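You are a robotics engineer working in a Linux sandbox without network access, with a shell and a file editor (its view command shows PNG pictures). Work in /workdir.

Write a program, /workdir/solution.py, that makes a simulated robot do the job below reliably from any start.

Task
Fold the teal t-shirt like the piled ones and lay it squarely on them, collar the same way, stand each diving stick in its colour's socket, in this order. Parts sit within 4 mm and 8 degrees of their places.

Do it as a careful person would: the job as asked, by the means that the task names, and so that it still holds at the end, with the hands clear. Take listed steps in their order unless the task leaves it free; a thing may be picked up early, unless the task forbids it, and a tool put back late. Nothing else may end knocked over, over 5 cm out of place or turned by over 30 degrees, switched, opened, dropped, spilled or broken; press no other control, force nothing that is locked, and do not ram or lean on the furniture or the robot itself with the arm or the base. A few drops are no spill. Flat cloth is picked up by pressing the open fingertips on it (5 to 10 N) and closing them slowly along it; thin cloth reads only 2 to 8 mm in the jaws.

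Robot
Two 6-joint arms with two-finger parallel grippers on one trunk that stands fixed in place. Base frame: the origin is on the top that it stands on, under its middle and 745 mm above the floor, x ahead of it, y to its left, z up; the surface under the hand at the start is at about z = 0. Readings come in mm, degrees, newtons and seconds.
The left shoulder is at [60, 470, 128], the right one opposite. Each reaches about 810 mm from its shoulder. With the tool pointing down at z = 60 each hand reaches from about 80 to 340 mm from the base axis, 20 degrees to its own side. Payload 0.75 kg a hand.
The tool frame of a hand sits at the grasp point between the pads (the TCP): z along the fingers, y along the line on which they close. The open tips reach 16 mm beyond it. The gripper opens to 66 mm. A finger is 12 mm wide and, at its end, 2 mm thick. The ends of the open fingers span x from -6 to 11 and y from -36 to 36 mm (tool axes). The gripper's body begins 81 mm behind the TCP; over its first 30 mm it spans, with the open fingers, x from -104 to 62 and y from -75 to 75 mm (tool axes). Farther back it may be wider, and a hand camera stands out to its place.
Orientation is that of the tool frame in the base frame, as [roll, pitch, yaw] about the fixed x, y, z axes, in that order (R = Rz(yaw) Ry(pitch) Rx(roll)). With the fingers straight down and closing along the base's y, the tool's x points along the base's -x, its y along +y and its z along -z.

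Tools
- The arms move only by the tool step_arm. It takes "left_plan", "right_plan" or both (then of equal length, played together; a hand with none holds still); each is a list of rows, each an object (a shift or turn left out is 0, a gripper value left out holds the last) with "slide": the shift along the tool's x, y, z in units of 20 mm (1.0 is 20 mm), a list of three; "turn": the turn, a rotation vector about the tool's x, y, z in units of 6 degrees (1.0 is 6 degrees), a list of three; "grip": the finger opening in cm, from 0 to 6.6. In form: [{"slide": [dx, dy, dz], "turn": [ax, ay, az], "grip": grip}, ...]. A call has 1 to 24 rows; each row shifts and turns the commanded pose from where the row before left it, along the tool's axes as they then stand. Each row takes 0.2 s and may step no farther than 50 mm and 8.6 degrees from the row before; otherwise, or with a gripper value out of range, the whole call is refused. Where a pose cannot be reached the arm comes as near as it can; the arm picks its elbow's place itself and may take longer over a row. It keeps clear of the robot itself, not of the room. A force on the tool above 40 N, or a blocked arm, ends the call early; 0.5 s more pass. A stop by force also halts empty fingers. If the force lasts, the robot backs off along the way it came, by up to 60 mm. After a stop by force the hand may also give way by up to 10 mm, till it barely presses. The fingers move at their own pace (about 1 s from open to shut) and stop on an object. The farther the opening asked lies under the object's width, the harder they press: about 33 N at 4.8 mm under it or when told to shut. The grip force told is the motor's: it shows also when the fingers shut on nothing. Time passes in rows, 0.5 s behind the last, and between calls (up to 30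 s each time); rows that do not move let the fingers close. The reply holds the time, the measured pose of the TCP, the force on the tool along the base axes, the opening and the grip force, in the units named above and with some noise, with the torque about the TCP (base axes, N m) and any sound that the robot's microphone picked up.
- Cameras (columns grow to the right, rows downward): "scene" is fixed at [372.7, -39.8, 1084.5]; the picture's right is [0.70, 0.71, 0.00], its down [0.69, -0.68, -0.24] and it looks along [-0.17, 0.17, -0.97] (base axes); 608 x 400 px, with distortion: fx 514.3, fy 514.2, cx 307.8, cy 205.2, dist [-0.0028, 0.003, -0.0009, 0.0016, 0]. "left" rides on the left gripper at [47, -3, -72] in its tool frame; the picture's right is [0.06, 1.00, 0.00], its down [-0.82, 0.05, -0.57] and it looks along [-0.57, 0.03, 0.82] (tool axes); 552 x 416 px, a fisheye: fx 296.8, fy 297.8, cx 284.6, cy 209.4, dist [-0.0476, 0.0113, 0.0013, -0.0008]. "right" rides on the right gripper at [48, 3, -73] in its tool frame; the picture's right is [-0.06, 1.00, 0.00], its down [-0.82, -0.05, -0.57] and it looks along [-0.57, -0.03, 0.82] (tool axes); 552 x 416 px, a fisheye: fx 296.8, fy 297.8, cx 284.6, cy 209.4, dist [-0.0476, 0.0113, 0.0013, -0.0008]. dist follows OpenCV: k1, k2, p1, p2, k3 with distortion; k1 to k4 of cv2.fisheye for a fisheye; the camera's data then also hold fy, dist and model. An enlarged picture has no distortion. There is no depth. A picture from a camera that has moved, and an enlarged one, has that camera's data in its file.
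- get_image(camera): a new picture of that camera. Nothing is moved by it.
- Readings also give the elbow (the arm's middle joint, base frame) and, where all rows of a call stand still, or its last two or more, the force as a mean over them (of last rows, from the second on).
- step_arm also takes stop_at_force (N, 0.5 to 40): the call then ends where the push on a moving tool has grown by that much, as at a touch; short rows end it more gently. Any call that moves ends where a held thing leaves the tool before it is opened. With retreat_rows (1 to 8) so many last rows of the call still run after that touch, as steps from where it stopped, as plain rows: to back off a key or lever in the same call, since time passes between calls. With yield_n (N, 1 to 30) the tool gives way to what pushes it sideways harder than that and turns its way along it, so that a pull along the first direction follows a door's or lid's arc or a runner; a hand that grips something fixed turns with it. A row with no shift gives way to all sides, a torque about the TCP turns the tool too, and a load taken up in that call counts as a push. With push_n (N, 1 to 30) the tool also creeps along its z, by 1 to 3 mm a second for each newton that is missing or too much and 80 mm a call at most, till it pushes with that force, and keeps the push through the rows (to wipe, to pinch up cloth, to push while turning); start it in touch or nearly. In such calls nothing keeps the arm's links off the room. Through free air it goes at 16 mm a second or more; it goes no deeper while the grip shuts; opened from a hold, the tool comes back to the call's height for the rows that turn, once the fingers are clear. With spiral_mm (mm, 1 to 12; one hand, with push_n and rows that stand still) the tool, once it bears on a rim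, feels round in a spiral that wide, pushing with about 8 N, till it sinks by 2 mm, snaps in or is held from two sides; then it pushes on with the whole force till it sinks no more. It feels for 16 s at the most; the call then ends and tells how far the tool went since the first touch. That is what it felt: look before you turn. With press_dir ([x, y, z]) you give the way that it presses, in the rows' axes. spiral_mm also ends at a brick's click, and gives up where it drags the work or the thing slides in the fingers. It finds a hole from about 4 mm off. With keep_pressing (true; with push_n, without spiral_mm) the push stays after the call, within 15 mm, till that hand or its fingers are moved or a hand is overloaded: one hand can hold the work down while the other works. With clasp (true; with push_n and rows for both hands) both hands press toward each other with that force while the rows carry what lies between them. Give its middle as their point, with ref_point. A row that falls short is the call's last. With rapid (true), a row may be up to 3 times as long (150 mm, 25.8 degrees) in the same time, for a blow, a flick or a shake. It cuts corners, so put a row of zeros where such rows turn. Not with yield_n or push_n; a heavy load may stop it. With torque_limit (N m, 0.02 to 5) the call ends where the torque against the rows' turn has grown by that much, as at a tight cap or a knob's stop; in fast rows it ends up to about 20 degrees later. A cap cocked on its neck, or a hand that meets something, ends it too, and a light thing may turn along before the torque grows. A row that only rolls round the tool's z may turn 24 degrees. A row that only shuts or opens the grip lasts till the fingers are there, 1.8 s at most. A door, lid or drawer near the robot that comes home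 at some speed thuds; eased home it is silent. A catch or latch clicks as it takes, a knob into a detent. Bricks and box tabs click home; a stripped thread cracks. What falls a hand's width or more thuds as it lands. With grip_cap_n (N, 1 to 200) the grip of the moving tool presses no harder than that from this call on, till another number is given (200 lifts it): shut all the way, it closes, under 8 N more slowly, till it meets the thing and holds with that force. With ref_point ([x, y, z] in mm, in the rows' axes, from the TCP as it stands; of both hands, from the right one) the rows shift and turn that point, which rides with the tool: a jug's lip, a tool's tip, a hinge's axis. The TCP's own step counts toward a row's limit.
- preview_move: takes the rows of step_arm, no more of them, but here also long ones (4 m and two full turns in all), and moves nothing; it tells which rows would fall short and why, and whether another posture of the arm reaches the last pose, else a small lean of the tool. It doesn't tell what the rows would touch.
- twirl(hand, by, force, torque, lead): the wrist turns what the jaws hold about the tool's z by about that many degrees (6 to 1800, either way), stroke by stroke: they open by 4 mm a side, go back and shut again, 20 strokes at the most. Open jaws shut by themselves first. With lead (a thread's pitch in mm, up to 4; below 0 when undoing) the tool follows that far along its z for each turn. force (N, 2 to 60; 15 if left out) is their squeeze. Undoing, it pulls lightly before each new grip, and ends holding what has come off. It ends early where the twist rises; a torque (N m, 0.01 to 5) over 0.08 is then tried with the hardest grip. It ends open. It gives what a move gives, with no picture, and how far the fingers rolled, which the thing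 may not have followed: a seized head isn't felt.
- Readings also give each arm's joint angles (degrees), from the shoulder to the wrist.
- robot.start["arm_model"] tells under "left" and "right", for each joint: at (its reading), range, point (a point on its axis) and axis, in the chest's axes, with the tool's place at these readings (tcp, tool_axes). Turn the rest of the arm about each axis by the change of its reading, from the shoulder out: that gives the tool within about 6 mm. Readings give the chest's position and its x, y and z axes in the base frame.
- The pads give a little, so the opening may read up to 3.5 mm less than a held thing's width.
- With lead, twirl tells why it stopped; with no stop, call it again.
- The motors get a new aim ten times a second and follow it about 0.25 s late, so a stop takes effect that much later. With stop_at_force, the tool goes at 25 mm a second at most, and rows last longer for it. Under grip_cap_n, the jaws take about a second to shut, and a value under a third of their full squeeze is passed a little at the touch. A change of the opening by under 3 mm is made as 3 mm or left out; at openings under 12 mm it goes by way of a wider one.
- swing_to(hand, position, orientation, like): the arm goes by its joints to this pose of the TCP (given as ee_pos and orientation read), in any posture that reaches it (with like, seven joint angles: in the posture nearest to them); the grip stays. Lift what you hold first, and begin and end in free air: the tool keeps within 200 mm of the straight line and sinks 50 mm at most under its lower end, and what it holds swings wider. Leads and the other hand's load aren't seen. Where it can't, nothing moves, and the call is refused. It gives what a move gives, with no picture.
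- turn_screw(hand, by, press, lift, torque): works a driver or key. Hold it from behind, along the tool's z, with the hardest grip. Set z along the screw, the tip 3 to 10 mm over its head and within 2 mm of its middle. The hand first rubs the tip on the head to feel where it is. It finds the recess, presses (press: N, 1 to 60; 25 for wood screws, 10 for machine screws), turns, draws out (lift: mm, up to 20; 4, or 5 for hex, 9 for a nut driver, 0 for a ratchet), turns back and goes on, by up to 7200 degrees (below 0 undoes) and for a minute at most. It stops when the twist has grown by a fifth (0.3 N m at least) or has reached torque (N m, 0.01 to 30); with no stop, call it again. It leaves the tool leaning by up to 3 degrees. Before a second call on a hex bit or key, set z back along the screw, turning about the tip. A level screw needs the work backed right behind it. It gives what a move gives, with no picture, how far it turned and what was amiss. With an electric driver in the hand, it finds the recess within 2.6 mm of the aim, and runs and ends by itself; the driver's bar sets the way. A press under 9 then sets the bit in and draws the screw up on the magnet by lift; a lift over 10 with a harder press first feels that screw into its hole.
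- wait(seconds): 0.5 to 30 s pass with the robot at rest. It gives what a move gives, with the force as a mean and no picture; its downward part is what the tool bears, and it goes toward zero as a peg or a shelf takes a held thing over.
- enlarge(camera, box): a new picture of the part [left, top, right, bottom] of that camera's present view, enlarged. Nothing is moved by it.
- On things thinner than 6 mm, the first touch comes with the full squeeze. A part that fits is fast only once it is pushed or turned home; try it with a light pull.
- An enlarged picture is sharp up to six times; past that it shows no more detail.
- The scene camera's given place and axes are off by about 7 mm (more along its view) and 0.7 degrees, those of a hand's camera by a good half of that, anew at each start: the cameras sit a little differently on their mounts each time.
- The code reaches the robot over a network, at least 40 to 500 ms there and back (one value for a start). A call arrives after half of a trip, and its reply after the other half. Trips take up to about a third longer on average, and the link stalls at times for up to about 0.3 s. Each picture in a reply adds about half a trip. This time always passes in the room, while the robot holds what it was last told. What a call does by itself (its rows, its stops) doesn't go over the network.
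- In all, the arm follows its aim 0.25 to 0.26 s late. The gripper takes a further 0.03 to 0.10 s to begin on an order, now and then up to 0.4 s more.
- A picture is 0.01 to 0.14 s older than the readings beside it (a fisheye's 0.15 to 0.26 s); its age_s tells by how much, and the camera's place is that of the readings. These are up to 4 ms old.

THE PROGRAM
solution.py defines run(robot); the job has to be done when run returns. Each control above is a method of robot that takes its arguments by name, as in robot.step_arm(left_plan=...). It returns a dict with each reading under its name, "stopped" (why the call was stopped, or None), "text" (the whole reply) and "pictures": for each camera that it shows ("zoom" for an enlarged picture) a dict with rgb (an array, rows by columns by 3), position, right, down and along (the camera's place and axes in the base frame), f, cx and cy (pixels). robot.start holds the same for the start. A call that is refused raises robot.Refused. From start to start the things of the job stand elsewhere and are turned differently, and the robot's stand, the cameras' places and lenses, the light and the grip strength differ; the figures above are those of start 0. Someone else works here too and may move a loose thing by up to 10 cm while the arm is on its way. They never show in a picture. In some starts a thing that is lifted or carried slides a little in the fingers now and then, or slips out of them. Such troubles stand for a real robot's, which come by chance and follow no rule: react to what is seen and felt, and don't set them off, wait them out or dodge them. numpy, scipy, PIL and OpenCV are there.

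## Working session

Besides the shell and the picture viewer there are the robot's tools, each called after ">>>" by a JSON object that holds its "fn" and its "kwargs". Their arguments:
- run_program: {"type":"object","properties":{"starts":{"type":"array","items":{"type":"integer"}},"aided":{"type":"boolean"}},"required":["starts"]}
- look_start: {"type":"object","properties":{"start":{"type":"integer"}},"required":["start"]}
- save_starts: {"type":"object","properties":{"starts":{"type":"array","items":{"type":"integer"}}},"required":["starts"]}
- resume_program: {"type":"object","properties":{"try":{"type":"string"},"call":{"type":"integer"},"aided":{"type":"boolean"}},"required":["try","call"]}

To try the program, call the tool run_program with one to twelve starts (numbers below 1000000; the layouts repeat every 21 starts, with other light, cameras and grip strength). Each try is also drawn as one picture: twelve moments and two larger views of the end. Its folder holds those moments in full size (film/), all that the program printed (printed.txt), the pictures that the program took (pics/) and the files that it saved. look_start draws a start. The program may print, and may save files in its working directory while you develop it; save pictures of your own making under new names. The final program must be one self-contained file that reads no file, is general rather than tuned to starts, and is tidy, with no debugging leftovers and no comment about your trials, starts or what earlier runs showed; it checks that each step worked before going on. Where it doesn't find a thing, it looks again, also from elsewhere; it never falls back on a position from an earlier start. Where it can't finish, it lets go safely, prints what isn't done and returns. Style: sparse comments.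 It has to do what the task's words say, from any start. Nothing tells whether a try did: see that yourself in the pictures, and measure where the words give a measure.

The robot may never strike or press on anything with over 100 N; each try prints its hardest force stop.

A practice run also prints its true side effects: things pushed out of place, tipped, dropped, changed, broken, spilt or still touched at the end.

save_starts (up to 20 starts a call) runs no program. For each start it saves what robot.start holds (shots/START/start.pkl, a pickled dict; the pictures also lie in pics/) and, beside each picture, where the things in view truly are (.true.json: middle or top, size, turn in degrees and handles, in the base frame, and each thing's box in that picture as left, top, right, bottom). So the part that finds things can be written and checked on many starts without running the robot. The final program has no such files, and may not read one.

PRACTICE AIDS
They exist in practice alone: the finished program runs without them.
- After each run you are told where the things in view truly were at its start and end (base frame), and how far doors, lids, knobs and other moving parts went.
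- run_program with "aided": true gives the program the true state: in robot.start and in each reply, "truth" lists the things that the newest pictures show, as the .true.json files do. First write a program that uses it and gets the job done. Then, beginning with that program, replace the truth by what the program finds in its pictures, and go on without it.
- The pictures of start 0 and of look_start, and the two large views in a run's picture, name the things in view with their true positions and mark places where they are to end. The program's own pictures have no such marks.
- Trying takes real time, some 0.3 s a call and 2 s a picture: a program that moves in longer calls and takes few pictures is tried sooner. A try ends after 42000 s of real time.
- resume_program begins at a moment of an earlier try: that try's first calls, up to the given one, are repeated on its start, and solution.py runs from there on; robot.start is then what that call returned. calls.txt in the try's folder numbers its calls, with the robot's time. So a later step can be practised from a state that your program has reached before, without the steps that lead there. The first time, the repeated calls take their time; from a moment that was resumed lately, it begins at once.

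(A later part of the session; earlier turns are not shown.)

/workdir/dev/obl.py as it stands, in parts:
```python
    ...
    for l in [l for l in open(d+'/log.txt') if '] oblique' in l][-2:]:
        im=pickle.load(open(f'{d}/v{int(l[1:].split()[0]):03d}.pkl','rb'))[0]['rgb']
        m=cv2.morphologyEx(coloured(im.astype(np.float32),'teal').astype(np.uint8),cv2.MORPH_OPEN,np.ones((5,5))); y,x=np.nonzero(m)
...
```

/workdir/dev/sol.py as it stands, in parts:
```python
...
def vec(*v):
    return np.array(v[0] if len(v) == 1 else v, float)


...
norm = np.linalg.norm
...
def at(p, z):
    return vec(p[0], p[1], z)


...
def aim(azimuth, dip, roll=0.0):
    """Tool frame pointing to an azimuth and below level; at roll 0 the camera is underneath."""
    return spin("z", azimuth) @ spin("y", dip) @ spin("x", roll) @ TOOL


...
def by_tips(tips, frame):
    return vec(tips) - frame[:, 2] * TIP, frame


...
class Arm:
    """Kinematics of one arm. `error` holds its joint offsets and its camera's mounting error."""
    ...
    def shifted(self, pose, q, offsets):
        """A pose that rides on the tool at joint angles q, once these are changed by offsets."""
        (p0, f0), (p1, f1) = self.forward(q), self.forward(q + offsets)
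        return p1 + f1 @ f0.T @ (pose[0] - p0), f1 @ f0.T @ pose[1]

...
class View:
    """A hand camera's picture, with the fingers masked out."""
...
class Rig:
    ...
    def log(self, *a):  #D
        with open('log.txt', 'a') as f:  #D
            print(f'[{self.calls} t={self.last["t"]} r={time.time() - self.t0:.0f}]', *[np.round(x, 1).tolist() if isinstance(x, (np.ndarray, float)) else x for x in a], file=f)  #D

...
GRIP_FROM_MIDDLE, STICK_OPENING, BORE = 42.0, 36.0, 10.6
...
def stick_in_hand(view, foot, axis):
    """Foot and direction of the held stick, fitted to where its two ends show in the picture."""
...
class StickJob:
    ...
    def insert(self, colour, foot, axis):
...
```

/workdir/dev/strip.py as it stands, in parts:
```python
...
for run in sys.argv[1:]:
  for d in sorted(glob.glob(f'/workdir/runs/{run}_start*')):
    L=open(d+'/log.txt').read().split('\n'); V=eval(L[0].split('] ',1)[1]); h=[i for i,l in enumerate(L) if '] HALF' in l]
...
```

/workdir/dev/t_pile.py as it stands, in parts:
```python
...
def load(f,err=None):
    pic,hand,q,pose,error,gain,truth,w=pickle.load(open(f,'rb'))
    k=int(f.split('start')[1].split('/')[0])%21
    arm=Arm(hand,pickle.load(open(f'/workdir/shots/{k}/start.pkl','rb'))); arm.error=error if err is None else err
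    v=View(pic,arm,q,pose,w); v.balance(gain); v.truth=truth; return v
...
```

View /tmp/s5.png

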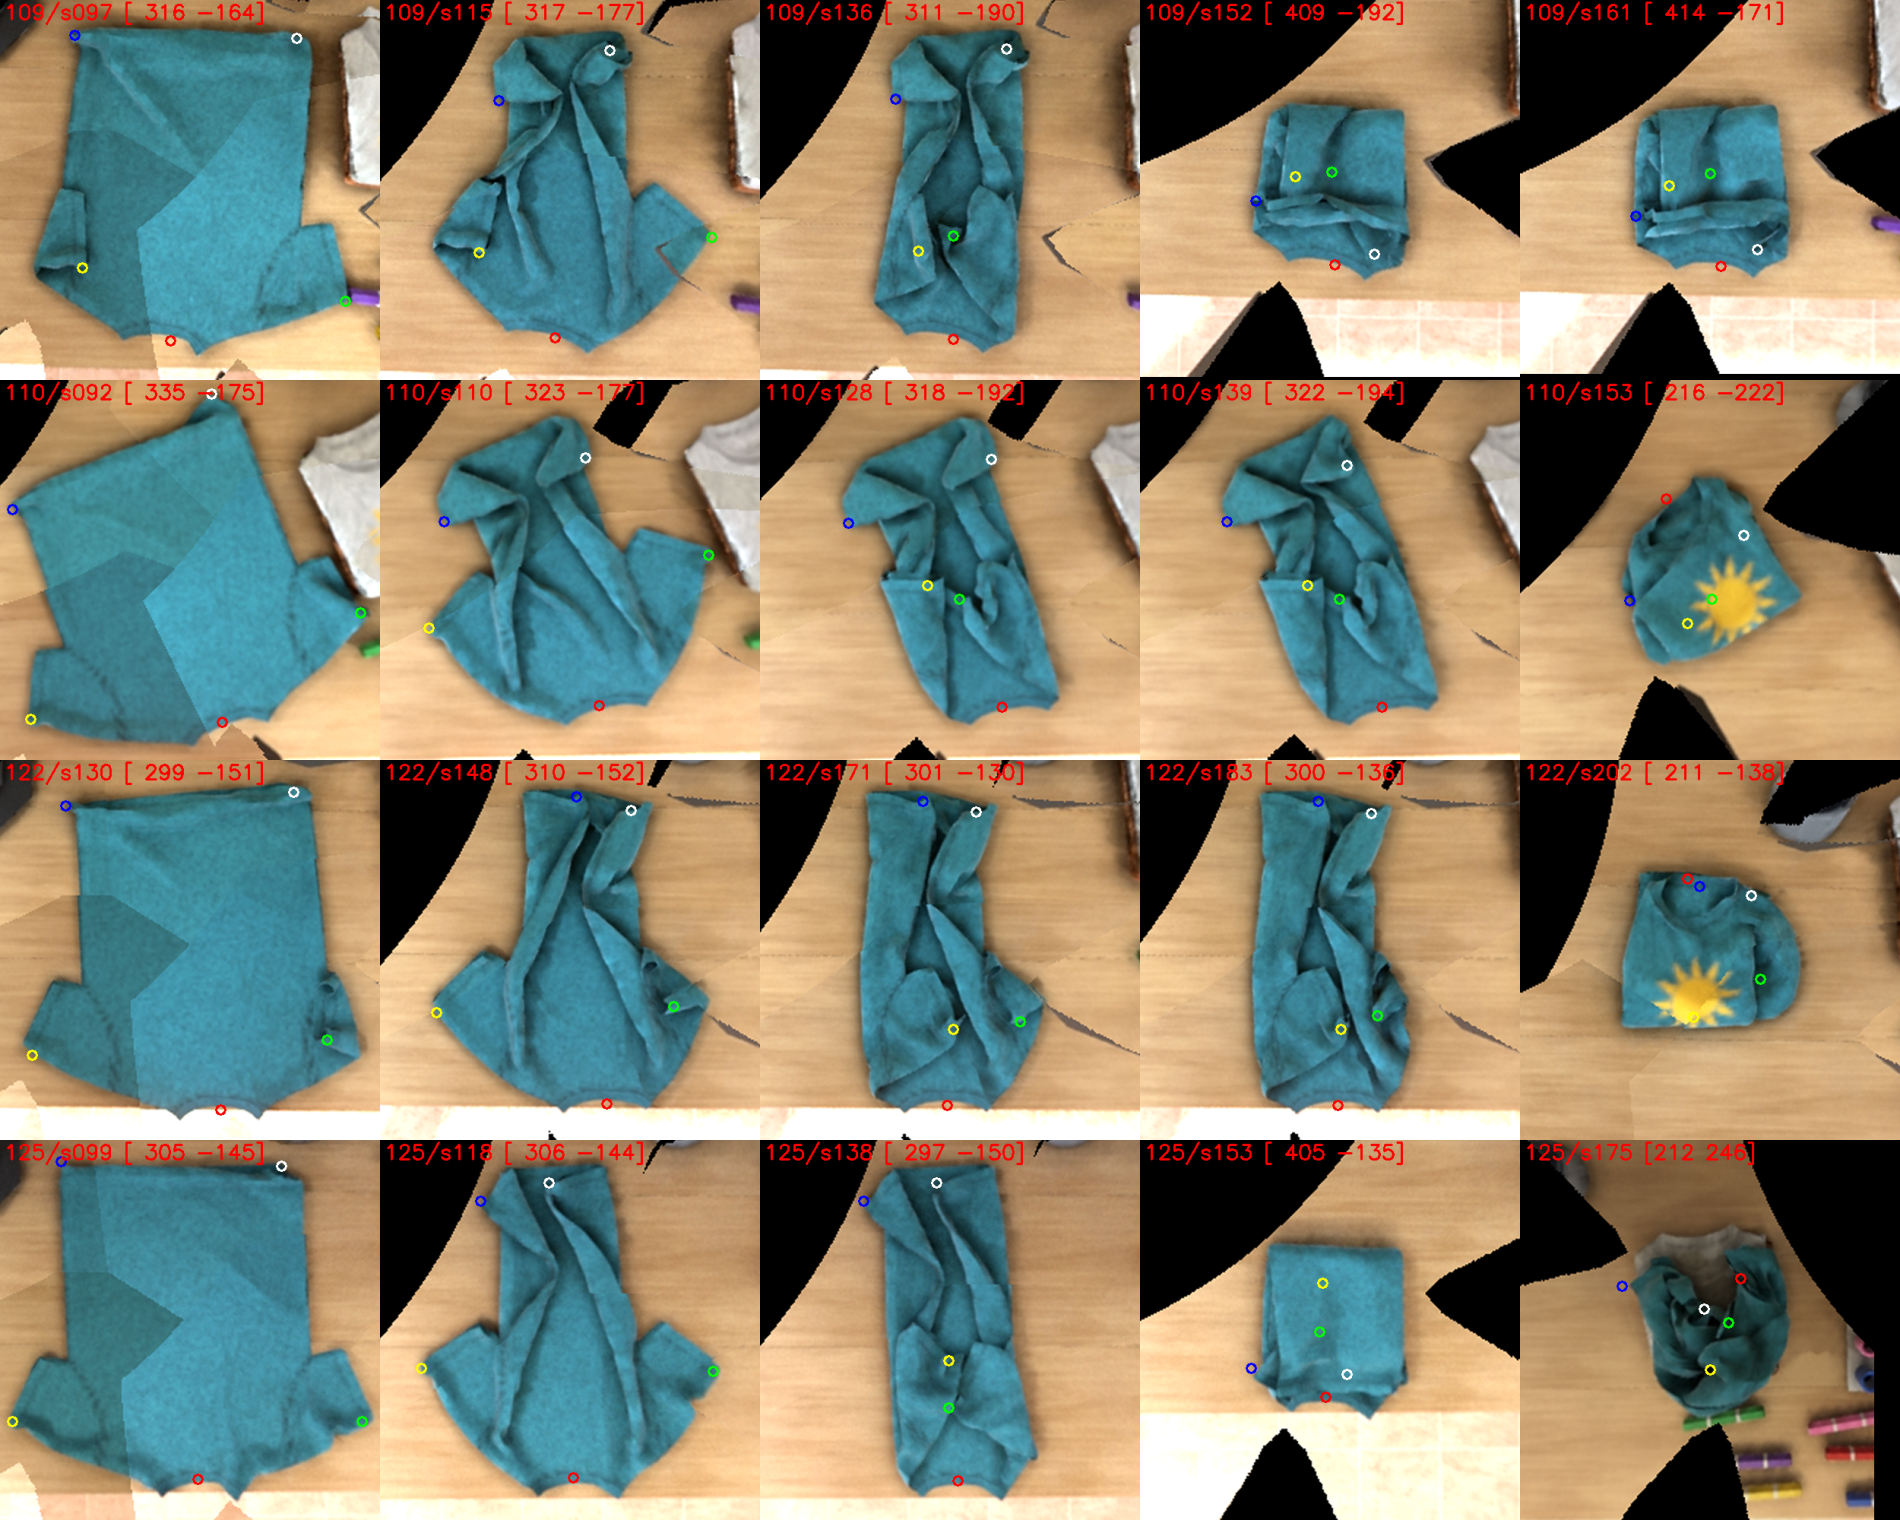

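```bash
cd /workdir/dev; cat src/b_marks.py; cat fake3.py | head -150
```

```text
# ---------------------------------------------------------------- sticks, sockets, calibration

STICKS = ("purple", "green", "pink", "yellow", "blue", "red")
STICK_LENGTH, STICK_AXIS, SOCKET_TOP, SOCKET_MIDDLE = 120.0, 8.0, 36.0, 22.0
BENCH = Grid((60, -180), (620, 680), 1.0)


def whole_blobs(rgb, seen, grid, colour, gaps):
    """Measures of the blobs of a colour that nothing cuts off."""
    inside = cv2.erode(seen.astype(np.uint8), grid.disc(5)) > 0
    outlines = grid.outlines(tidy(coloured(rgb, colour) & seen, grid, 3, gaps))
    return [measure(o) for o in outlines if len(o) > 40 and inside[tuple(grid.pixels(o).T[::-1])].all()]


def lying_sticks(view, slack=0.1, grid=BENCH):
    """Middle and direction of each stick that lies in full view."""
    rgb, seen = view.top(grid, STICK_AXIS)
    found = {}
    for colour in STICKS:
        mask = tidy(coloured(rgb, colour) & seen, grid, 5, 1)
        parts = [o for o in grid.outlines(mask) if len(o) > 40 and measure(o)[3] < 45][:7]
        inside = cv2.erode(seen.astype(np.uint8), grid.disc(5)) > 0
        best = slack
        for count in (1, 2, 3):
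            for group in itertools.combinations(parts, count):
                outline = np.vstack(group)
                middle, along, length, width, area = measure(outline)
                filled = sum(measure(o)[4] for o in group) / max(area, 1)
                miss = abs(length / (STICK_LENGTH + 2) - 1)
                if (miss < best and 11 < width < 45 and filled > 0.68
                        and inside[tuple(grid.pixels(outline).T[::-1])].all()):
                    best, found[colour] = miss, (middle, along)
    return found


def sockets(view, grid=BENCH):
    """Middle of each socket in view: a round blob of colour beside others of its kind."""
    rgb, seen = view.top(grid, SOCKET_MIDDLE)
    blobs = [(colour, middle) for colour in STICKS
             for middle, _, length, width, _ in whole_blobs(rgb, seen, grid, colour, 13)
             if 23 < width < 42 and length < 85]
    mates = lambda p, colour: {c for c, q in blobs if c != colour and 38 < norm(p - q) < 80}
    return {c: p for c, p in sorted(blobs, key=lambda b: len(mates(b[1], b[0]))) if len(mates(p, c)) >= 2}


def sightings(view, slack):
    marks = {("stick", c): at(p, STICK_AXIS) for c, (p, _) in lying_sticks(view, slack).items()}
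    marks.update({("socket", c): at(p, SOCKET_MIDDLE) for c, p in sockets(view).items()})
    return marks


def adjust(arms, views, slack):
    """Bundle adjustment of both arms' errors and of the sticks' and sockets' places."""
    seen = [sightings(view, slack) for view in views]
    names = sorted({name for marks in seen for name in marks})
    if not names:
        return {}, dict.fromkeys(arms, 0)
    guess = vec([np.median([marks[n] for marks in seen if n in marks], 0) for n in names])
    data = [(view, [names.index(n) for n in marks], view.pixels(list(marks.values())),
             vec([0.5 if n[0] == "socket" else 1 for n in marks])[:, None]) for view, marks in zip(views, seen) if marks]
    spread = np.tile(vec(1.0, 0.7, 1.0, 2.5, 1.5, 2.0, 2.0, 2.0, 2.0, 0.3, 0.3, 0.3), 2)
    freedom = vec([[40, 40, 3 if n[0] == "socket" else 0.4] for n in names])

    def unpack(x):
        return dict(zip(arms, (x[:24] * spread).reshape(2, 12))), guess + x[24:].reshape(-1, 3) * freedom

    def misses(x):
        errors, points = unpack(x)
        pixels = np.concatenate([((view.pixels(points[i], view.pose(errors[view.arm.name])) - uv) * weight).ravel()
                                 for view, i, uv, weight in data]) / 0.6
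        return np.r_[np.sign(pixels) * np.sqrt(4 * np.log1p(pixels ** 2 / 4)), x]

    x = np.r_[np.concatenate([arm.error for arm in arms.values()]) / spread, np.zeros(guess.size)]
    r = least_squares(misses, x, max_nfev=40)  #D
    x = r.x  #D
    x = least_squares(misses, x, max_nfev=40).x  #F
    errors, points = unpack(x)
    for name, arm in arms.items():
        arm.error = errors[name]
    adjust.fit, adjust.spread = r, spread  #D
    counts = {h: sum(len(i) for view, i, _, _ in data if view.arm.name == h) for h in arms}
    return dict(zip(names, points)), counts


def park(rig, hand):
    arm = rig.arms[hand]
    place = arm.shoulder * [1, 1, 0] + vec(170, 130 * np.sign(arm.shoulder[1]), 280)
    return place, aim(arm.toward(place), 90), 66


def look_at(rig, hand, target, distance, swing=0.0, slant=0.0, roll=0.0, lowest=150):
    """Picture of a target, from as near the asked viewpoint as the arm gets; None if there is none."""
    arm = rig.arms[hand]
    for more, farther in sorted(itertools.product(range(0, 45, 5), range(-90, 200, 30)),
                                key=lambda o: o[0] + abs(o[1]) / 4):
        pose = viewing_pose(arm, target, distance + farther, swing, slant + more, roll)
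        if pose[0][2] > lowest and arm.easy(pose):
            rig.move(**{hand: (*pose, 66)}, rest=1)
            return rig.look(hand)
    return None


def calibrate(rig):
    """The joints read some degrees off: find by how much from pictures taken in different postures."""
    rig.move(right=park(rig, "right"))
    views, marks = [], {}
    for spot in ((380, 320, 0), (400, 120, 0), (300, 480, 0), (300, 200, 0)):
        views.append(look_at(rig, "left", spot, 380, slant=10))
        marks.update(sightings(views[-1], 0.15))
        if len(marks) >= 10:
            break
    if len(marks) < 3:
        raise Trouble("the diving sticks and their stand were not found")
    middle = at(np.mean(list(marks.values()), 0), 10)
    for viewpoint in ((330, 0, 10, -70), (300, -60, 35, -20), (250, 0, 40, 0), (300, 60, 35, 20),
                      (330, 0, 10, 70), (330, 0, 0, 140)):
        views.append(look_at(rig, "left", middle, *viewpoint))
    rig.move(left=park(rig, "left"))
    for viewpoint in ((700, 0, 55, 0), (480, -20, 50, -40), (420, 0, 40, 0), (360, 0, 50, 0), (480, 20, 50, 40),
                      (430, 0, 45, 90), (600, 0, 50, 60)):
        views.append(look_at(rig, "right", middle, *viewpoint))
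    views = [view for view in views if view is not None]
    for slack in (0.2, 0.08):
        marks, counts = adjust(rig.arms, views, slack)
    rig.log('calibrated', counts, *[a.error for a in rig.arms.values()], 'res', np.median(np.abs(adjust.fit.fun[:-60])))  #D
    if rig.truth:  #D
        SOCK = {'purple': (-50, -25), 'green': (-50, 25), 'pink': (0, -25), 'yellow': (0, 25), 'blue': (50, -25), 'red': (50, 25)}  #D
        rig.log('  mark errors', [(p - (rig.truth[n[1] + ' diving stick']['centre'] if n[0] == 'stick' else vec(rig.truth['diving stick stand']['centre']) + [*SOCK[n[1]], 4])).round(0).astype(int).tolist() for n, p in marks.items()])  #D
    return marks
"""fake3.py K.. : dry run of the whole job with a staged polygon for the cloth"""
import sys,os,inspect; sys.path.insert(0,'/workdir/dev')
import sol; from sol import *
from fake2 import Fake
def go(k):
    d=f'/tmp/fake_start{k}'; os.system(f'rm -rf {d}'); os.makedirs(d); os.chdir(d); f=Fake(k); f.start['truth']=[]
    t=f.T['teal t-shirt']; c=vec(t['centre'][:2]); F=Frame(c,heading(vec(t['neck'][:2])-c))
    f.poly=F.places([(135,0),(60,80),(-60,100),(-120,60),(-120,-30),(-60,-80),(70,-70)]); f.cloth=lambda s:s.poly; f.folds=0
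    sym=lambda h:h+[(s,-w) for s,w in h[::-1]]; neck=[(401,60),(410,49),(402,35),(395,20),(393,0.1)]
    def release(self,hands,opening,*a):
        st={x.function:x.frame for x in inspect.stack()}; job=st['run'].f_locals['shirt']
        if 'draw_out' in st: f.poly=job.bed.places([(15,0),(-200,65),(-410,75),(-440,-10),(-280,-55),(-275,-105),(-45,-50)])
        elif 'lay_by_diagonal' in st: f.poly=job.slant.places([(-22,0),(425,0),(440,170),(360,220),(330,160),(135,255)])
        elif "fetch" in st: f.poly=f.poly+st["fetch"].f_locals["way"]*1.15
        elif 'lay_by_hem' in st: f.poly=Frame(job.lane.place(18,0),job.lane.angle).places(sym([(-18,150),(230,150),(221,192),(320,230),(357,150)]+neck))
        elif 'fold_in' in st:
            f.folds+=1; hem=f.folds>=2; sl=f.folds>=4
            if f.folds%2==0: f.poly=Frame(job.lane.place(18,0),job.lane.angle).places(sym([(-18,72 if hem else 150)]+([(387,88)] if sl else [(230,150),(221,192),(320,230),(357,150)])+neck))
        elif 'draw_over' in st: f.poly=f.poly+job.lane.axes[1]*35*((abs(job.lane.local(f.poly)[:,:1]-st['draw_over'].f_locals['s'])<150)|('fold_half' not in st))
        elif 'fold_half' in st: f.poly=Frame(job.lane.place(18,0),job.lane.angle).places(sym([(180,88),(387,88)]+neck))
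        elif 'lay_on_pile' in st: f.poly=job.pile.places([(414-s,w) for s,w in sym([(188,92),(387,88)]+neck)]); f.done=True
        old(self,hands,opening,*a)
    Hands.release=release; sol.face_up=lambda s:getattr(f,'done',False); StickJob.still_there=lambda *a:True
    gi=f.get_image; f.get_image=lambda camera:{'pictures':gi(camera)['pictures']}
    if 'sticks' not in sys.argv: StickJob.run=lambda s:None
    else: ShirtJob.run=lambda s:None; f.cloth=None; ShirtJob.look=lambda s,x=None:type('B',(),{'views':[]})
    sol.run(f); print(k,'end',f.c['t'],getattr(f,'done',0),flush=True)
old=Hands.release
if __name__=='__main__':
    for k in [int(a) for a in sys.argv[1:] if a.isdigit()]: go(k)
```

```bash
cd /workdir/dev; cat src/f_sticks.py; python stk.py 022 2>/dev/null | cut -c1-300 | head; sed -n '/plan purple/,/plan red/p' ../runs/022_start182/log.txt | cut -c1-170 | head -60
```

```text
# ---------------------------------------------------------------- standing the sticks

GRIP_FROM_MIDDLE, STICK_OPENING, BORE = 42.0, 36.0, 10.6


def column(p, top, radius):
    return [vec(*(p[:2] + radius * bearing(a)), z) for z in np.arange(top, 0, -18) for a in range(0, 360, 60)]


def socket_mouth(view, colour, near, radius=45):
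    """Middle of the coloured ring round a socket's empty bore; None if no such ring is near."""
    grid = Grid(near - radius, near + radius, 0.5)
    mask = coloured(view.top(grid, SOCKET_TOP)[0], colour, 0.75).astype(np.float32)
    r = np.hypot(*np.mgrid[-20:20.1:0.5, -20:20.1:0.5])
    rim, bore, beyond = (r > BORE) & (r < BORE + 3), r < BORE, (r > 18) & (r < 20)
    kernel = rim / rim.sum() - bore / bore.sum() - 0.2 * beyond / beyond.sum()
    fit = cv2.filter2D(mask, -1, kernel.astype(np.float32), borderType=cv2.BORDER_CONSTANT)
    socket_mouth.fit = fit.max()  #D
    best = grid.xy.reshape(-1, 2)[fit.argmax()]
    return grid.xy[(fit > fit.max() - 0.04) & (norm(grid.xy - best, axis=2) < 5)].mean(0) if fit.max() > 0.42 else None


def end_of_stick(view, rim, outward):
    """Line of sight to the edge of a held stick's end, looked for round the place rim; None if it is not clear."""
    eye = view.pose()[0]
    across = unit(np.cross(outward, rim - eye))
    ahead = unit(np.cross(rim - eye, across))
    t, u = np.mgrid[-15:11:0.25, -20:20:0.25]
    rgb = view.sample(rim + t[..., None] * ahead + u[..., None] * across)[0]
    inner = (abs(t + 7.5) < 4.5) & (abs(u) < 4)
    inner &= np.ptp(rgb, axis=2) >= np.median(np.ptp(rgb[inner], axis=1))
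    hue, saturation, _ = cv2.cvtColor(np.median(rgb[inner], 0)[None, None], cv2.COLOR_RGB2HSV)[0, 0]
    hsv = cv2.cvtColor(rgb, cv2.COLOR_RGB2HSV)
    like = (abs(wrap(hsv[..., 0] - hue)) < 18 - 11 * saturation) & (hsv[..., 1] > 0.6 * saturation) & (abs(u) < 16)
    like = cv2.morphologyEx(cv2.medianBlur(like.astype(np.uint8), 7), cv2.MORPH_OPEN, np.ones((1, 17)))
    labels = cv2.connectedComponents(cv2.morphologyEx(like, cv2.MORPH_CLOSE, np.ones((11, 1))))[1]
    body = labels == 1 + np.bincount(labels[inner], minlength=2)[1:].argmax()
    end_of_stick.dbg = (rgb, body)  #D
    end = t[body].max(initial=-15)
    if saturation < 0.2 or not -10 < end < 9 or not (body & (t < end - 4)).any():
        return None
    return unit(rim + ahead * end + across * u[body & (abs(t - end + 4) < 2)].mean() - eye)


def stick_in_hand(view, foot, axis):
    """Foot and direction of the held stick, fitted to where its two ends show in the picture."""
    eye = view.pose()[0]
    across = unit(np.cross(axis, eye - foot))
    basis, lever = vec(axis, np.cross(across, axis), across), STICK_LENGTH / 2 + GRIP_FROM_MIDDLE

    def placed(x):
        lean = unit(axis + x[3:] * (0.06, 0.035) @ basis[1:])
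        return foot + axis * lever + x[:3] * (6, 2.5, 2) @ basis - lean * lever, lean

    def rims(x):
        end, lean = placed(x)
        return end + basis[1] * STICK_AXIS, end + lean * STICK_LENGTH - basis[1] * STICK_AXIS

    rays = [end_of_stick(view, rim, axis * sign) for rim, sign in zip(rims(np.zeros(5)), (-1, 1))]
    stick_in_hand.ends = [ray is not None for ray in rays]  #D
    stick_in_hand.dbg = [(end_of_stick(view, rim, axis * sign), end_of_stick.dbg)[1] for rim, sign in zip(rims(np.zeros(5)), (-1, 1))]  #D
    fit = least_squares(lambda x: np.hstack([x] + [np.cross(rim - eye, ray) / 0.5 for rim, ray in zip(rims(x), rays)
                                                   if ray is not None]), np.zeros(5))
    return placed(fit.x)


class StickJob:
    """What is known of the sticks and their sockets, and the steps to stand them."""

    def __init__(self, rig, marks, pile):
        self.rig, self.arm, self.pile = rig, rig.arms["left"], pile
        self.holes = {c: p[:2] for (kind, c), p in marks.items() if kind == "socket"}
        self.lying = {c: (p[:2], vec(0, 1)) for (kind, c), p in marks.items() if kind == "stick"}
        self.standing = set()

    def obstacles(self, but):
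        points = column(self.arm.shoulder, 130, 75) + column(vec(0, 0), 500, 25)
        for colour, p in self.holes.items():
            points += column(p, SOCKET_TOP, 15) + (column(p, STICK_LENGTH + 6, 9) if colour in self.standing else [])
        for colour, (p, along) in self.lying.items():
            points += [at(p + along * s + left_of(along) * w, z) for s in range(-60, 61, 12)
                       for w, z in ((-9, 8), (0, 16), (9, 8)) if colour != but]
        if self.pile is not None:
            points += [at(self.pile.place(s, w), PILE_TOP + 45) for s in np.linspace(0, PILE_LENGTH, 9)
                       for w in np.linspace(-PILE_WIDTH / 2, PILE_WIDTH / 2, 7)]
        return vec(points)

    def note_sticks(self, view):
        lying = {c: stick for c, stick in lying_sticks(view).items() if c not in self.standing}
        self.lying.update(lying)
        return lying

    def note_sockets(self, seen):
        """The stand is rigid, so the sockets out of sight move with those that were seen."""
        both = [c for c in seen if c in self.holes]
        if both:
            old, new = (vec([places[c] for c in both]) @ (1, 1j) for places in (self.holes, seen))
            twist = np.angle(np.vdot(old - old.mean(), new - new.mean())) if len(both) > 1 else 0.0
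            for colour, p in self.holes.items():
                moved = (complex(*p) - old.mean()) * np.exp(1j * twist) + new.mean()
                self.holes[colour] = vec(moved.real, moved.imag)
        self.holes.update(seen)

    def mouths(self, view, radius):
        seen = {c: socket_mouth(view, c, self.holes.get(c, self.stand()), radius) for c in STICKS if c not in self.standing}
        return {c: p for c, p in seen.items() if p is not None}

    def stand(self):
        return np.mean(list(self.holes.values()), 0) if self.holes else vec(270, 350)

    def find_socket(self, colour):
        for roll, shift in ((0, (0, 0)), (60, (0, 0)), (0, (60, 0)), (0, (0, -110)), (0, (0, 110)), (0, (-60, 0))):
            view = look_at(self.rig, "left", at(self.holes.get(colour, self.stand()) + shift, SOCKET_TOP), 290,
                           roll=roll, lowest=200)
            seen = self.mouths(view, 150) if view is not None else {}
            self.note_sockets(seen)
            if colour in seen:
                return True
        return False

    def find_stick(self, colour):
        """Look at a lying stick from above, searching the table if it is not where it was."""
        spots = [self.lying[colour][0]] * 2 if colour in self.lying else []
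        spots += [self.stand() + (90, 0), (420, 330), (420, 130), (280, 520), (400, -30), (200, 250), (200, 130),
                  (130, 330), (400, -200)]
        for i, spot in enumerate(spots):
            for _ in range(2):
                view = look_at(self.rig, "left", at(spot, STICK_AXIS), 270 if i < 2 else 340, roll=50 * (i == 1), lowest=180)
                if view is None or colour not in self.note_sticks(view):
                    break
                if norm(self.lying[colour][0] - spot) < 70:
                    return True
                spot = self.lying[colour][0]
        return False

    def upright(self, colour, held, foot, points):
        """Clearance and tool frame of the best way to stand the held stick in its socket."""
        best = (-np.inf, None)
        for azimuth in range(-180, 180, 10):
            frame = spin("z", azimuth) @ held
            low, high = ((at(self.holes[colour], z) - frame @ foot, frame) for z in (4, 150))
            if self.arm.easy(low, -5) and self.arm.inverse(high) is not None:
                score = (min(clearance(low, points, STICK_OPENING), self.arm.room(*low), 20)
                         - np.abs(self.arm.inverse(low)[[3, 5]]).sum() / 60 - 8 * (not self.arm.easy(high, 10)))
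                best = max(best, (score, frame), key=lambda option: option[0])
        return best

    def plan(self, colour):
        """Grasp near one end with the fingers leaning along the stick, so that they lean when it stands too."""
        middle, along = self.lying[colour]
        points, options = self.obstacles(colour), []
        for top, dip in itertools.product((along, -along), (45, 55, 65, 75)):
            pose = by_tips(at(middle + top * (GRIP_FROM_MIDDLE - 5), 5), aim(heading(-top), dip))
            if self.arm.easy(pose, 10) and self.arm.easy((pose[0] + UP * 60, pose[1]), 10):
                foot = pose[1].T @ (at(middle - top * STICK_LENGTH / 2, STICK_AXIS) - pose[0])
                score, _ = self.upright(colour, aim(0, dip + 90), foot, points)
                options.append((min(score, clearance(pose, points, STICK_OPENING)) - (dip - 45) / 5, top, pose))
        self.rig.log('plan', colour, [round(o[0]) if np.isfinite(o[0]) else None for o in options])  #D
        best = max(options, key=lambda option: option[0], default=[-np.inf])
        return best[1:] if np.isfinite(best[0]) else None

    def holding(self):
        return 10 < self.rig.width("left") < 24

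    def still_there(self, colour, top):
        """Whether the end of the stick that is about to be grasped shows where it was seen."""
        view, end = self.rig.look("left"), self.lying[colour][0] + top * STICK_LENGTH / 2
        shares = []
        for ahead, heights in ((0, (5, 8, 11)), (22, (0, 2, 4))):
            rgb, seen = view.sample(vec([[at(end + top * ahead + left_of(top) * w, z) for w in range(-4, 5, 2)] for z in heights]))
            shares.append((coloured(rgb, colour, 0.75) & seen).mean())
        self.rig.log('  there', colour, vec(shares) * 100)  #D
        return shares[0] > 0.4 > shares[1]

    def pick(self, colour, wary):
        """Returns the held stick's foot and direction in the tool's axes; None if it was not taken."""
        rig, plan = self.rig, self.plan(colour)
        if plan is None:
            return None
        top, (p, frame) = plan
        rig.move(left=[(at(p, 190), frame, STICK_OPENING), (p + UP * 14, frame)])
        rig.settle(2.5, 2, left=(p + UP * 14, frame))
        rig.state('over', ['left'])  #D
        if wary and not self.still_there(colour, top):
            rig.move(left=(at(p, 170), frame))
            return None
        for _ in range(3):
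            rig.step({"left": [row()] * 7}, push_n=6, press_dir=(frame.T @ -UP).tolist())
            rig.state('touch', ['left'])  #D
            if rig.tips("left")[2] < 12:
                break
        rig.grip(["left"], 0, 1)
        rig.state('shut', ['left'])  #D
        p, frame = rig.pose("left")
        level = unit(np.cross(frame[:, 1], UP))
        axis = frame.T @ level * np.sign(level[:2] @ top)
        foot = frame.T @ (at(self.lying[colour][0] - top * STICK_LENGTH / 2, rig.tips("left")[2] + 1) - p) * [1, 0, 1]
        if not self.holding():
            rig.grip(["left"], STICK_OPENING, 1)
        rig.move(left=(at(p, 170), frame))
        rig.state('lifted', ['left'])  #D
        return (foot, axis) if self.holding() else None

    def hover(self, colour, foot, axis):
        """Hold the stick upright beside its socket and see where both are; a doubtful sight is taken anew.

        Returns the tool's frame and the stick's foot and axis; no frame if the stick has slid or the socket is lost.
        """
        rig = self.rig
        for aside in (22, 36 + 8j, 24 - 14j, 22):
            side = unit(vec(0, 1, 0) - axis * axis[1])
            frame = self.upright(colour, vec(np.cross(side, axis), side, axis), foot, self.obstacles(colour))[1]
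            if frame is None:
                break
            here, off = rig.pose("left"), complex(*unit(frame[:2] @ (vec(-47, 0, 72) + foot))) * aside
            goal = at(self.holes[colour] + (off.real, off.imag), 142) - frame @ foot, frame
            rig.move(left=[(at(here[0], max(here[0][2], 250)), here[1]), (goal[0] + UP * 15, frame), goal])
            rig.settle(4, 2, left=goal)
            rig.state('high', ['left'])  #D
            if not self.holding():
                break
            view, (p, now) = rig.look("left"), rig.pose("left")
            end, lean = stick_in_hand(view, p + now @ foot, now @ axis)
            rig.log('  in hand', end - p - now @ foot, np.degrees(norm(lean - now @ axis)), stick_in_hand.ends)  #D
            mouth = socket_mouth(view, colour, self.holes[colour])
            mouth = socket_mouth(view, colour, self.holes[colour], 140) if mouth is None else mouth
            rig.log('  mouth', None if mouth is None else mouth - self.holes[colour], socket_mouth.fit)  #D
            if mouth is not None:
                shift = norm(mouth - self.holes[colour])
                self.note_sockets({colour: mouth})
                if shift < 10 and norm(end - p - now @ foot) < 7 and np.degrees(norm(lean - now @ axis)) < 3:
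                    foot, axis = now.T @ (end - p), now.T @ lean
                    return turned(np.degrees(np.cross(frame @ axis, UP))) @ frame, foot, axis
        return None, foot, axis

    def insert(self, colour, foot, axis):
        rig = self.rig
        for _ in range(3):
            frame, foot, axis = self.hover(colour, foot, axis)
            if frame is None:
                break
            sight = frame @ (foot - (47, 0, -72))
            for _ in range(2):
                goal = at(self.holes[colour], SOCKET_TOP + 8) - frame @ foot, frame
                rig.move(left=(goal[0] + UP * 6, frame))
                rig.settle(1.0, 3, left=goal)
                self.log_hover(colour, goal, foot)  #D
                height = rim = self.press(frame, foot)
                if SOCKET_TOP - 10 < rim and self.holding():
                    rig.step({"left": [row((0, 0, 0))] * 4}, push_n=6, spiral_mm=6, press_dir=(frame.T @ -UP).tolist())
                    rig.log('  spiral', rig.last['text'][-420:].replace('\n', ' '))  #D
                    height = self.press(frame, foot)
                if not self.holding():
                    return False
                if height < 17:
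                    p, now = rig.pose("left")
                    rig.grip(["left"], STICK_OPENING, 1)
                    rig.move(left=[(p - now[:, 2] * 40 + UP * 10, now), (at(p - now[:, 2] * 50, 220), now)])
                    return True
                if height < SOCKET_TOP - 10:
                    break
                foot = foot - frame.T @ sight / sight[2] * np.clip(rim - SOCKET_TOP, -8, 8)
            rig.move(left=(rig.pose("left")[0] + UP * 60, frame))
        self.lay_down(colour)
        return False

    def log_hover(self, colour, goal, foot):  #D
        rig = self.rig  #D
        if not rig.truth: return  #D
        rig.look('left')  #D
        SOCK = {'purple': (-50, -25), 'green': (-50, 25), 'pink': (0, -25), 'yellow': (0, 25), 'blue': (50, -25), 'red': (50, 25)}  #D
        st, t = rig.truth['diving stick stand'], rig.truth[colour + ' diving stick']  #D
        p, now = rig.pose('left')  #D
        rig.log('  low', 'off', (p + now @ foot) - at(self.holes[colour], SOCKET_TOP), 'TRUE', t['centre'][:2] - vec(st['centre'][:2]) - spin('z', wrap(st['yaw'], 90))[:2, :2] @ SOCK[colour], t['foot_top_z'][0] - 36, 'tilt', t['tilt'], 'cam', unit((now @ (vec(47, 0, -72) - foot))[:2]))  #D

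    def press(self, frame, foot):
        """Press the held stick gently down till it sinks no more; returns the height of its foot."""
        height = np.inf
        for _ in range(5):
            self.rig.step({"left": [row()] * 8}, push_n=5, press_dir=(frame.T @ -UP).tolist())
            p, now = self.rig.pose("left")
            before, height = height, (p + now @ foot)[2]
            self.rig.log('  pressed', height, 'xy', (p + now @ foot)[:2], self.rig.force('left'), self.rig.width('left'))  #D
            if height < 9 or height > before - 2:
                break
        return height

    def lay_down(self, colour):
        """Put a stick that is still in the hand back where it lay."""
        rig = self.rig
        plan = self.plan(colour) if self.holding() else None
        if plan is not None:
            p, frame = plan[1]
            here = rig.pose("left")
            rig.move(left=[(at(here[0], 260), here[1]), (at(p, 200), frame), (p + UP * 25, frame)])
            rig.step({"left": [row()] * 12}, push_n=3, press_dir=(frame.T @ -UP).tolist())
            rig.grip(["left"], STICK_OPENING, 1)
            rig.move(left=(at(p, 190), frame))

    def check(self):
        """Forget the sticks whose tops do not show above their sockets."""
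        unseen = set(self.standing)
        for roll in (0, 60, -60):
            view = look_at(self.rig, "left", at(self.stand(), 100), 230, roll=roll, lowest=220) if unseen else None
            for colour in list(unseen) if view is not None else []:
                grid = Grid(self.holes[colour] - 14, self.holes[colour] + 14, 1)
                mask, disc = coloured(view.top(grid, STICK_LENGTH + 6)[0], colour, 0.75), grid.disc(10)
                cover = cv2.filter2D(mask.astype(np.float32), -1, disc / disc.sum())[5:-5, 5:-5].max()
                self.rig.log('check', colour, float(cover) * 100)  #D
                if cover > 0.9:
                    unseen.remove(colour)
        self.standing -= unseen

    def stand_up(self, colour):
        for tries_left in (2, 1, 0):
            known = colour in self.holes and tries_left == 2
            if not (known or self.find_socket(colour)) or not self.find_stick(colour):
                return
            held = self.pick(colour, wary=tries_left > 0)
            if held is not None and self.insert(colour, *held):
                self.standing.add(colour)
                self.lying.pop(colour)
                return

    def run(self):
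        for _ in range(3):
            for colour in ("pink", "yellow", "green", "purple", "red", "blue"):
                if colour not in self.standing:
                    self.stand_up(colour)
            self.check()
            if len(self.standing) == len(STICKS):
                return
            if time.time() - self.rig.t0 > 5900: break  #D
        raise Trouble("not standing in their sockets: the " + ", ".join(set(STICKS) - self.standing) + " stick")
168 
169 
   pin w17.5 h[0.4,0.7,-2.0]0.2TT T(0,-1)t1 28 12 4
   yel w17.5 h[1.3,2.0,-1.5]1.1TT T(0,1)t0 29 13 2
   gre w17.5 h[0.3,0.6,-3.6]0.9TT T(-1,0)t1 31 23 15 8
   pur w17.5 h[7.7,4.1,-3.4]5.1TT h[8.2,3.8,-2.9]5.1TT h[7.8,3.8,-3.2]5.0TT h[8.1,4.2,-2.8]5.1TT
   pur
   pur w17.5 h[8.1,3.3,-3.4]5.0TT h[8.7,2.9,-3.2]5.2TT h[8.5,3.4,-3.1]5.2TT h[8.4,3.4,-2.9]5.1TT
   pur
   pur w17.5 h[8.6,2.9,-2.7]5.1TT h[8.6,2.9,-2.8]5.1TT h[8.5,2.6,-3.1]5.1TT h[8.0,3.5,-3.5]5.0TT
[241 t=480.4 r=5238] plan purple [3, 13, -3, -4]
[243 t=485.4 r=5249] over l:[472, 114, 17] F[3, -1, 3] w35.7 g0.0 
[244 t=485.4 r=5251]   there purple [100.0, 0.0]
[245 t=488.3 r=5258] touch l:[473, 114, 3] F[-1, 2, 11] w36.6 g2.8 
[246 t=489.8 r=5262] shut l:[474, 114, 3] F[-8, 5, 10] w17.7 g23.1 
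[247 t=491.5 r=5268] lifted l:[473, 116, 132] F[2, -1, -6] w17.7 g23.0 
[249 t=497.1 r=5287] high l:[266, 262, 242] F[-1, -1, 4] w17.7 g23.2 
[250 t=497.1 r=5289]   in hand [8.9, 0.4, -0.8] 4.7 [True, True]
[250 t=497.1 r=5289]   mouth [-0.8, -1.2] 0.7993116
[251 t=498.8 r=5293] high l:[279, 268, 238] F[-1, -5, 4] w17.7 g23.1 
[252 t=498.8 r=5295]   in hand [9.2, -0.2, -0.2] 4.8 [True, True]
[252 t=498.8 r=5295]   mouth [0.0, -0.3] 0.8152866
[254 t=501.8 r=5303] high l:[267, 245, 238] F[2, 7, -4] w17.7 g23.2 
[255 t=501.8 r=5306]   in hand [9.0, 1.2, -0.2] 4.6 [True, True]
[255 t=501.8 r=5306]   mouth [-0.3, -0.1] 0.82480097
[257 t=504.6 r=5314] high l:[264, 259, 238] F[0, -7, 2] w17.7 g23.0 
[258 t=504.6 r=5316]   in hand [8.9, 1.7, -1.1] 4.8 [True, True]
[258 t=504.6 r=5316]   mouth [0.0, 0.2] 0.7466633
[258 t=504.6 r=5317] plan purple [3, 14, -3, -4]
[266 t=522.2 r=5370] plan purple [2, 13, -2, -4]
[268 t=527.3 r=5381] over l:[473, 114, 19] F[0, -1, 3] w35.7 g0.0 
[269 t=527.3 r=5383]   there purple [100.0, 0.0]
[270 t=530.2 r=5389] touch l:[474, 115, 3] F[-2, 4, 12] w36.4 g1.6 
[271 t=531.8 r=5394] shut l:[474, 115, 3] F[-1, 1, 11] w17.7 g22.4 
[272 t=533.5 r=5399] lifted l:[472, 116, 130] F[1, -1, -6] w17.7 g22.6 
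[274 t=539.2 r=5419] high l:[264, 259, 239] F[0, -6, 2] w17.7 g22.3 
[275 t=539.2 r=5421]   in hand [9.2, 0.5, -1.0] 4.8 [True, True]
[275 t=539.2 r=5421]   mouth [1.2, 0.6] 0.8657689
[276 t=541.0 r=5425] high l:[280, 267, 236] F[0, -7, 1] w17.7 g22.5 
[277 t=541.0 r=5428]   in hand [8.9, -0.1, -1.2] 4.7 [True, True]
[277 t=541.0 r=5428]   mouth [0.0, 0.0] 0.80046904
[278 t=542.9 r=5432] high l:[267, 248, 237] F[0, 4, -2] w17.7 g23.1 
[279 t=542.9 r=5435]   in hand [9.0, 0.7, -1.5] 4.8 [True, True]
[279 t=542.9 r=5435]   mouth [-0.0, -0.2] 0.75209814
[280 t=544.8 r=5440] high l:[265, 255, 238] F[2, -8, 1] w17.7 g23.2 
[281 t=544.8 r=5442]   in hand [9.0, 2.1, -1.4] 4.8 [True, True]
[281 t=544.8 r=5442]   mouth [0.0, 0.5] 0.73351914
[281 t=544.8 r=5442] plan purple [2, 13, -2, -4]
[289 t=562.5 r=5493] plan purple [2, 14, -3, -4]
[291 t=567.4 r=5504] over l:[475, 113, 19] F[0, 0, 3] w35.7 g0.0 
[292 t=569.7 r=5510] touch l:[476, 114, 3] F[0, 2, 10] w36.4 g1.8 
[293 t=571.3 r=5516] shut l:[476, 114, 3] F[0, 2, 12] w17.7 g22.9 
[294 t=573.0 r=5521] lifted l:[475, 116, 131] F[3, -1, -6] w17.7 g23.5 
[296 t=578.5 r=5539] high l:[265, 259, 239] F[0, -7, 2] w17.7 g23.2 
[297 t=578.5 r=5541]   in hand [9.0, -0.2, -0.2] 4.6 [True, True]
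[297 t=578.5 r=5541]   mouth [0.3, 0.8] 0.8039632
[298 t=580.4 r=5545] high l:[279, 267, 238] F[1, -7, 3] w17.7 g22.8 
[299 t=580.4 r=5548]   in hand [9.2, -0.0, -0.2] 4.8 [True, True]
[299 t=580.4 r=5548]   mouth [-0.7, 0.6] 0.7814363
[300 t=582.2 r=5553] high l:[267, 248, 236] F[0, 6, -4] w17.7 g23.2 
[301 t=582.2 r=5555]   in hand [0.1, -0.1, -0.9] 0.3 [True, True]
[301 t=582.2 r=5555]   mouth [0.9, -0.2] 0.82802546
[304 t=585.4 r=5568]   low off [-0.2, -0.2, 7.7] TRUE [-2.0, 1.0] 9.0 tilt 0 cam [-1.0, -0.0]
[305 t=588.5 r=5576]   pressed 27.7 xy [243.2, 258.6] [-1.3, -0.4, 4.5] 17.7
[306 t=591.0 r=5584]   pressed 12.2 xy [243.5, 259.4] [-3.3, -0.2, 3.8] 17.7
[307 t=593.5 r=5592]   pressed 4.5 xy [246.6, 257.4] [-2.9, -2.5, 8.3] 17.7
[311 t=601.3 r=5618] plan red [9, 10, 8, 8, 19, 17, 15, 12]
```

```bash
cd /workdir/dev; python - <<'EOF'
import pickle, numpy as np, cv2
ims=[]
for run,i in (('182',250),('182',252),('182',299),('182',301)):
    pic,*_=pickle.load(open(f'/workdir/runs/022_start{run}/v{i}.pkl','rb'))
    im=pic['rgb'][:, 150:420, ::-1]
    ims.append(cv2.resize(im,None,fx=1.7,fy=1.7,interpolation=cv2.INTER_CUBIC))
cv2.imwrite('/tmp/p.png',np.hstack(ims))
EOF
grep -nE "in hand|plan purple|check|low off" ../runs/022_start169/log.txt | cut -c1-120 | sed -n '7,45p' | awk 'NR%3==1'
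```

```text
225:[295 t=528.2 r=5191] plan purple [5, 12, 0, -11, 0, -11]
238:[309 t=546.6 r=5254]   in hand [7.8, 3.8, -3.2] 5.0 [True, True]
244:[320 t=564.4 r=5308] plan purple [3, 11, 0, -10, 0, -10]
257:[334 t=583.0 r=5366]   in hand [8.5, 3.4, -3.1] 5.2 [True, True]
263:[345 t=601.1 r=5422] plan purple [1, 12, 0, -10, 0, -10]
275:[359 t=620.1 r=5481]   in hand [8.5, 2.6, -3.1] 5.1 [True, True]
288:[376 t=651.5 r=5566]   in hand [-0.3, 0.3, -1.4] 0.5 [False, True]
303:[400 t=685.9 r=5667]   low off [-1.6, 0.9, 5.7] TRUE [-1.0, 1.0] 9.0 tilt 1 cam [-0.1, -1.0]
309:[407 t=698.6 r=5709] check green 100.0
312:[409 t=700.8 r=5714] plan purple [19, 16, 1, -16, 11, 1, -16]
326:[430 t=733.8 r=5804] check pink 100.0
329:[430 t=733.8 r=5804] check blue 100.0
```

View /tmp/p.png

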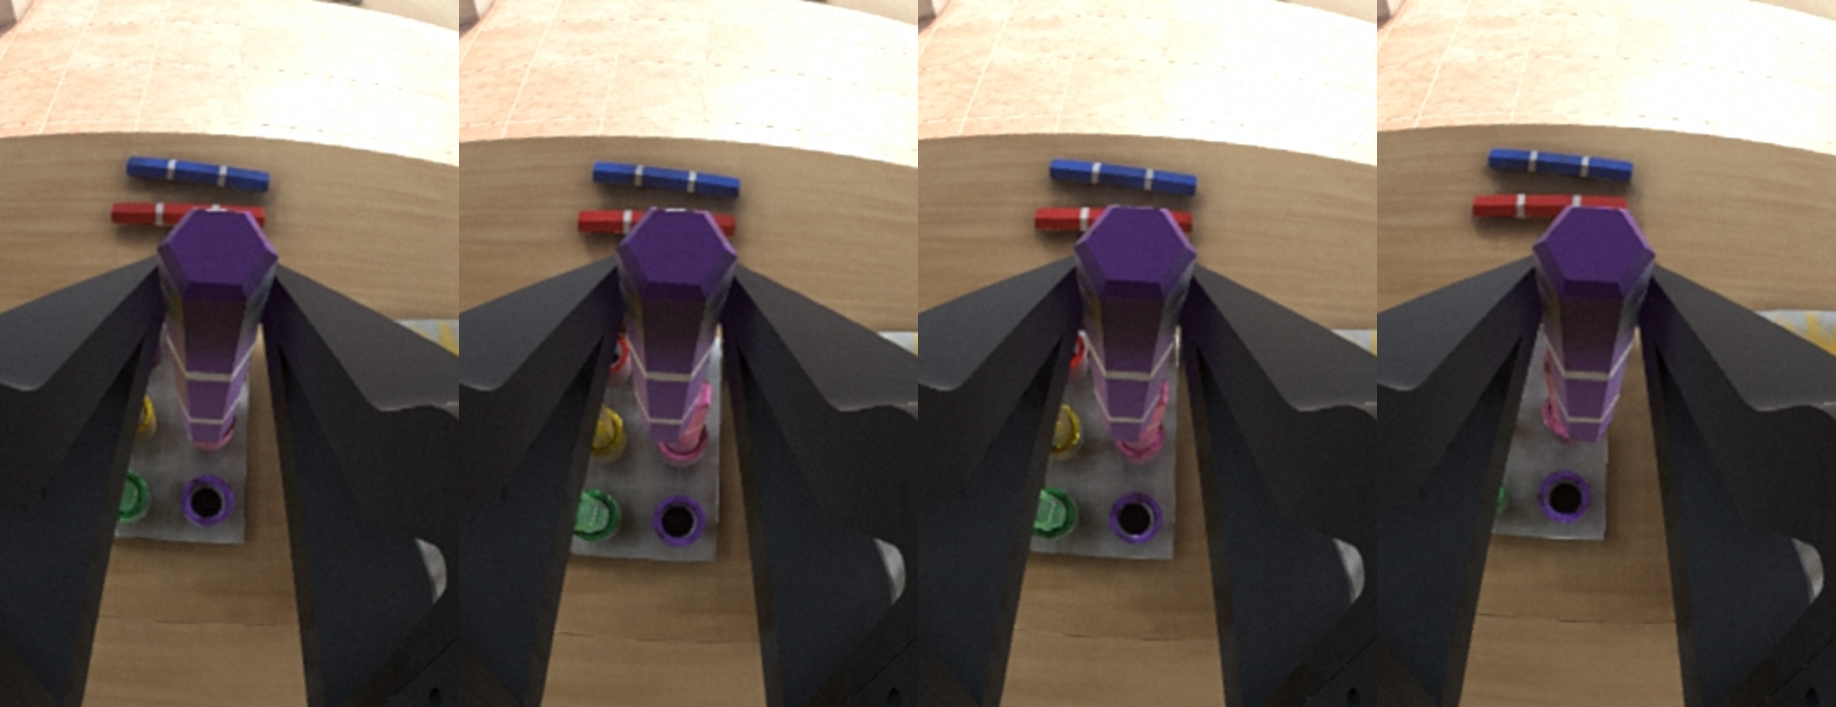

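```bash
cd /workdir/dev; cat > t_hand.py <<'EOF'
import pickle, numpy as np, cv2, sys, re, glob
sys.path.insert(0,'/workdir/dev')
import sol; from sol import *
start=pickle.load(open(glob.glob('/workdir/shots/*/start.pkl')[0],'rb'))
def load(f):
    pic,hand,q,pose,err,gain,truth,w=pickle.load(open(f,'rb'))
    arm=Arm(hand,start); arm.error=err; v=View(pic,arm,q,pose,w); v.rgb=(v.rgb*gain).astype(np.float32)
    return v, arm.shifted(pose,q,err[:6])
def nominal(dip):
    top=vec(1,0); p,fr=by_tips(at(top*(GRIP_FROM_MIDDLE-5),3),aim(180,dip))
    return fr.T@(at(-top*60,4)-p), fr.T@vec(1,0,0)
cases=[]
for run in sys.argv[1:]:
  for d in sorted(glob.glob(f'/workdir/runs/{run}_start*')):
    for l in open(d+'/log.txt'):
        m=re.search(r'\] plan (\w+) (\[.*\])',l)
        if m: col=m[1]
        if 'in hand' in l: cases.append((d[-3:],col,d+f'/v{int(l[1:].split()[0]):03d}.pkl',l.split('in hand')[1].strip()))
ims=[]; bad=0
for k,col,f,old in cases:
    v,(p,now)=load(f); best=None
    dip=round((np.degrees(np.arccos(np.clip(-now[2,2],-1,1)))-45)/10)*10+45
    foot,axis=nominal(dip)
    end,lean=stick_in_hand(v,p+now@foot,now@axis); off=norm(end-p-now@foot); ang=np.degrees(norm(lean-now@axis))
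    if off>5.5 or ang>2.5 or not all(stick_in_hand.ends):
        bad+=1
        if 'v' in os.environ: print(k,col,dip,(end-p-now@foot).round(1),round(ang,1),stick_in_hand.ends,'old',old)
        im=np.vstack([np.hstack([np.clip(r,0,255),np.clip(r,0,255)*(0.4+0.6*b[...,None])]) for r,b in stick_in_hand.dbg]).astype(np.uint8)[...,::-1].copy()
        cv2.putText(im,f'{k} {col} {off:.0f} {ang:.0f}',(2,14),0,0.5,(0,0,255),1); ims.append(im)
print(len(cases),'bad',bad)
if ims:
    ims=ims[::max(1,len(ims)//24+(len(ims)%24>0))]; ims+=[ims[0]*0]*(-len(ims)%6)
    cv2.imwrite('/tmp/p.png',np.vstack([np.hstack(ims[i:i+6]) for i in range(0,len(ims),6)]))
EOF
time python t_hand.py 016 018 022
```

```text
230 bad 69
real	0m7.140s
user	0m6.797s
sys	0m0.489s
```

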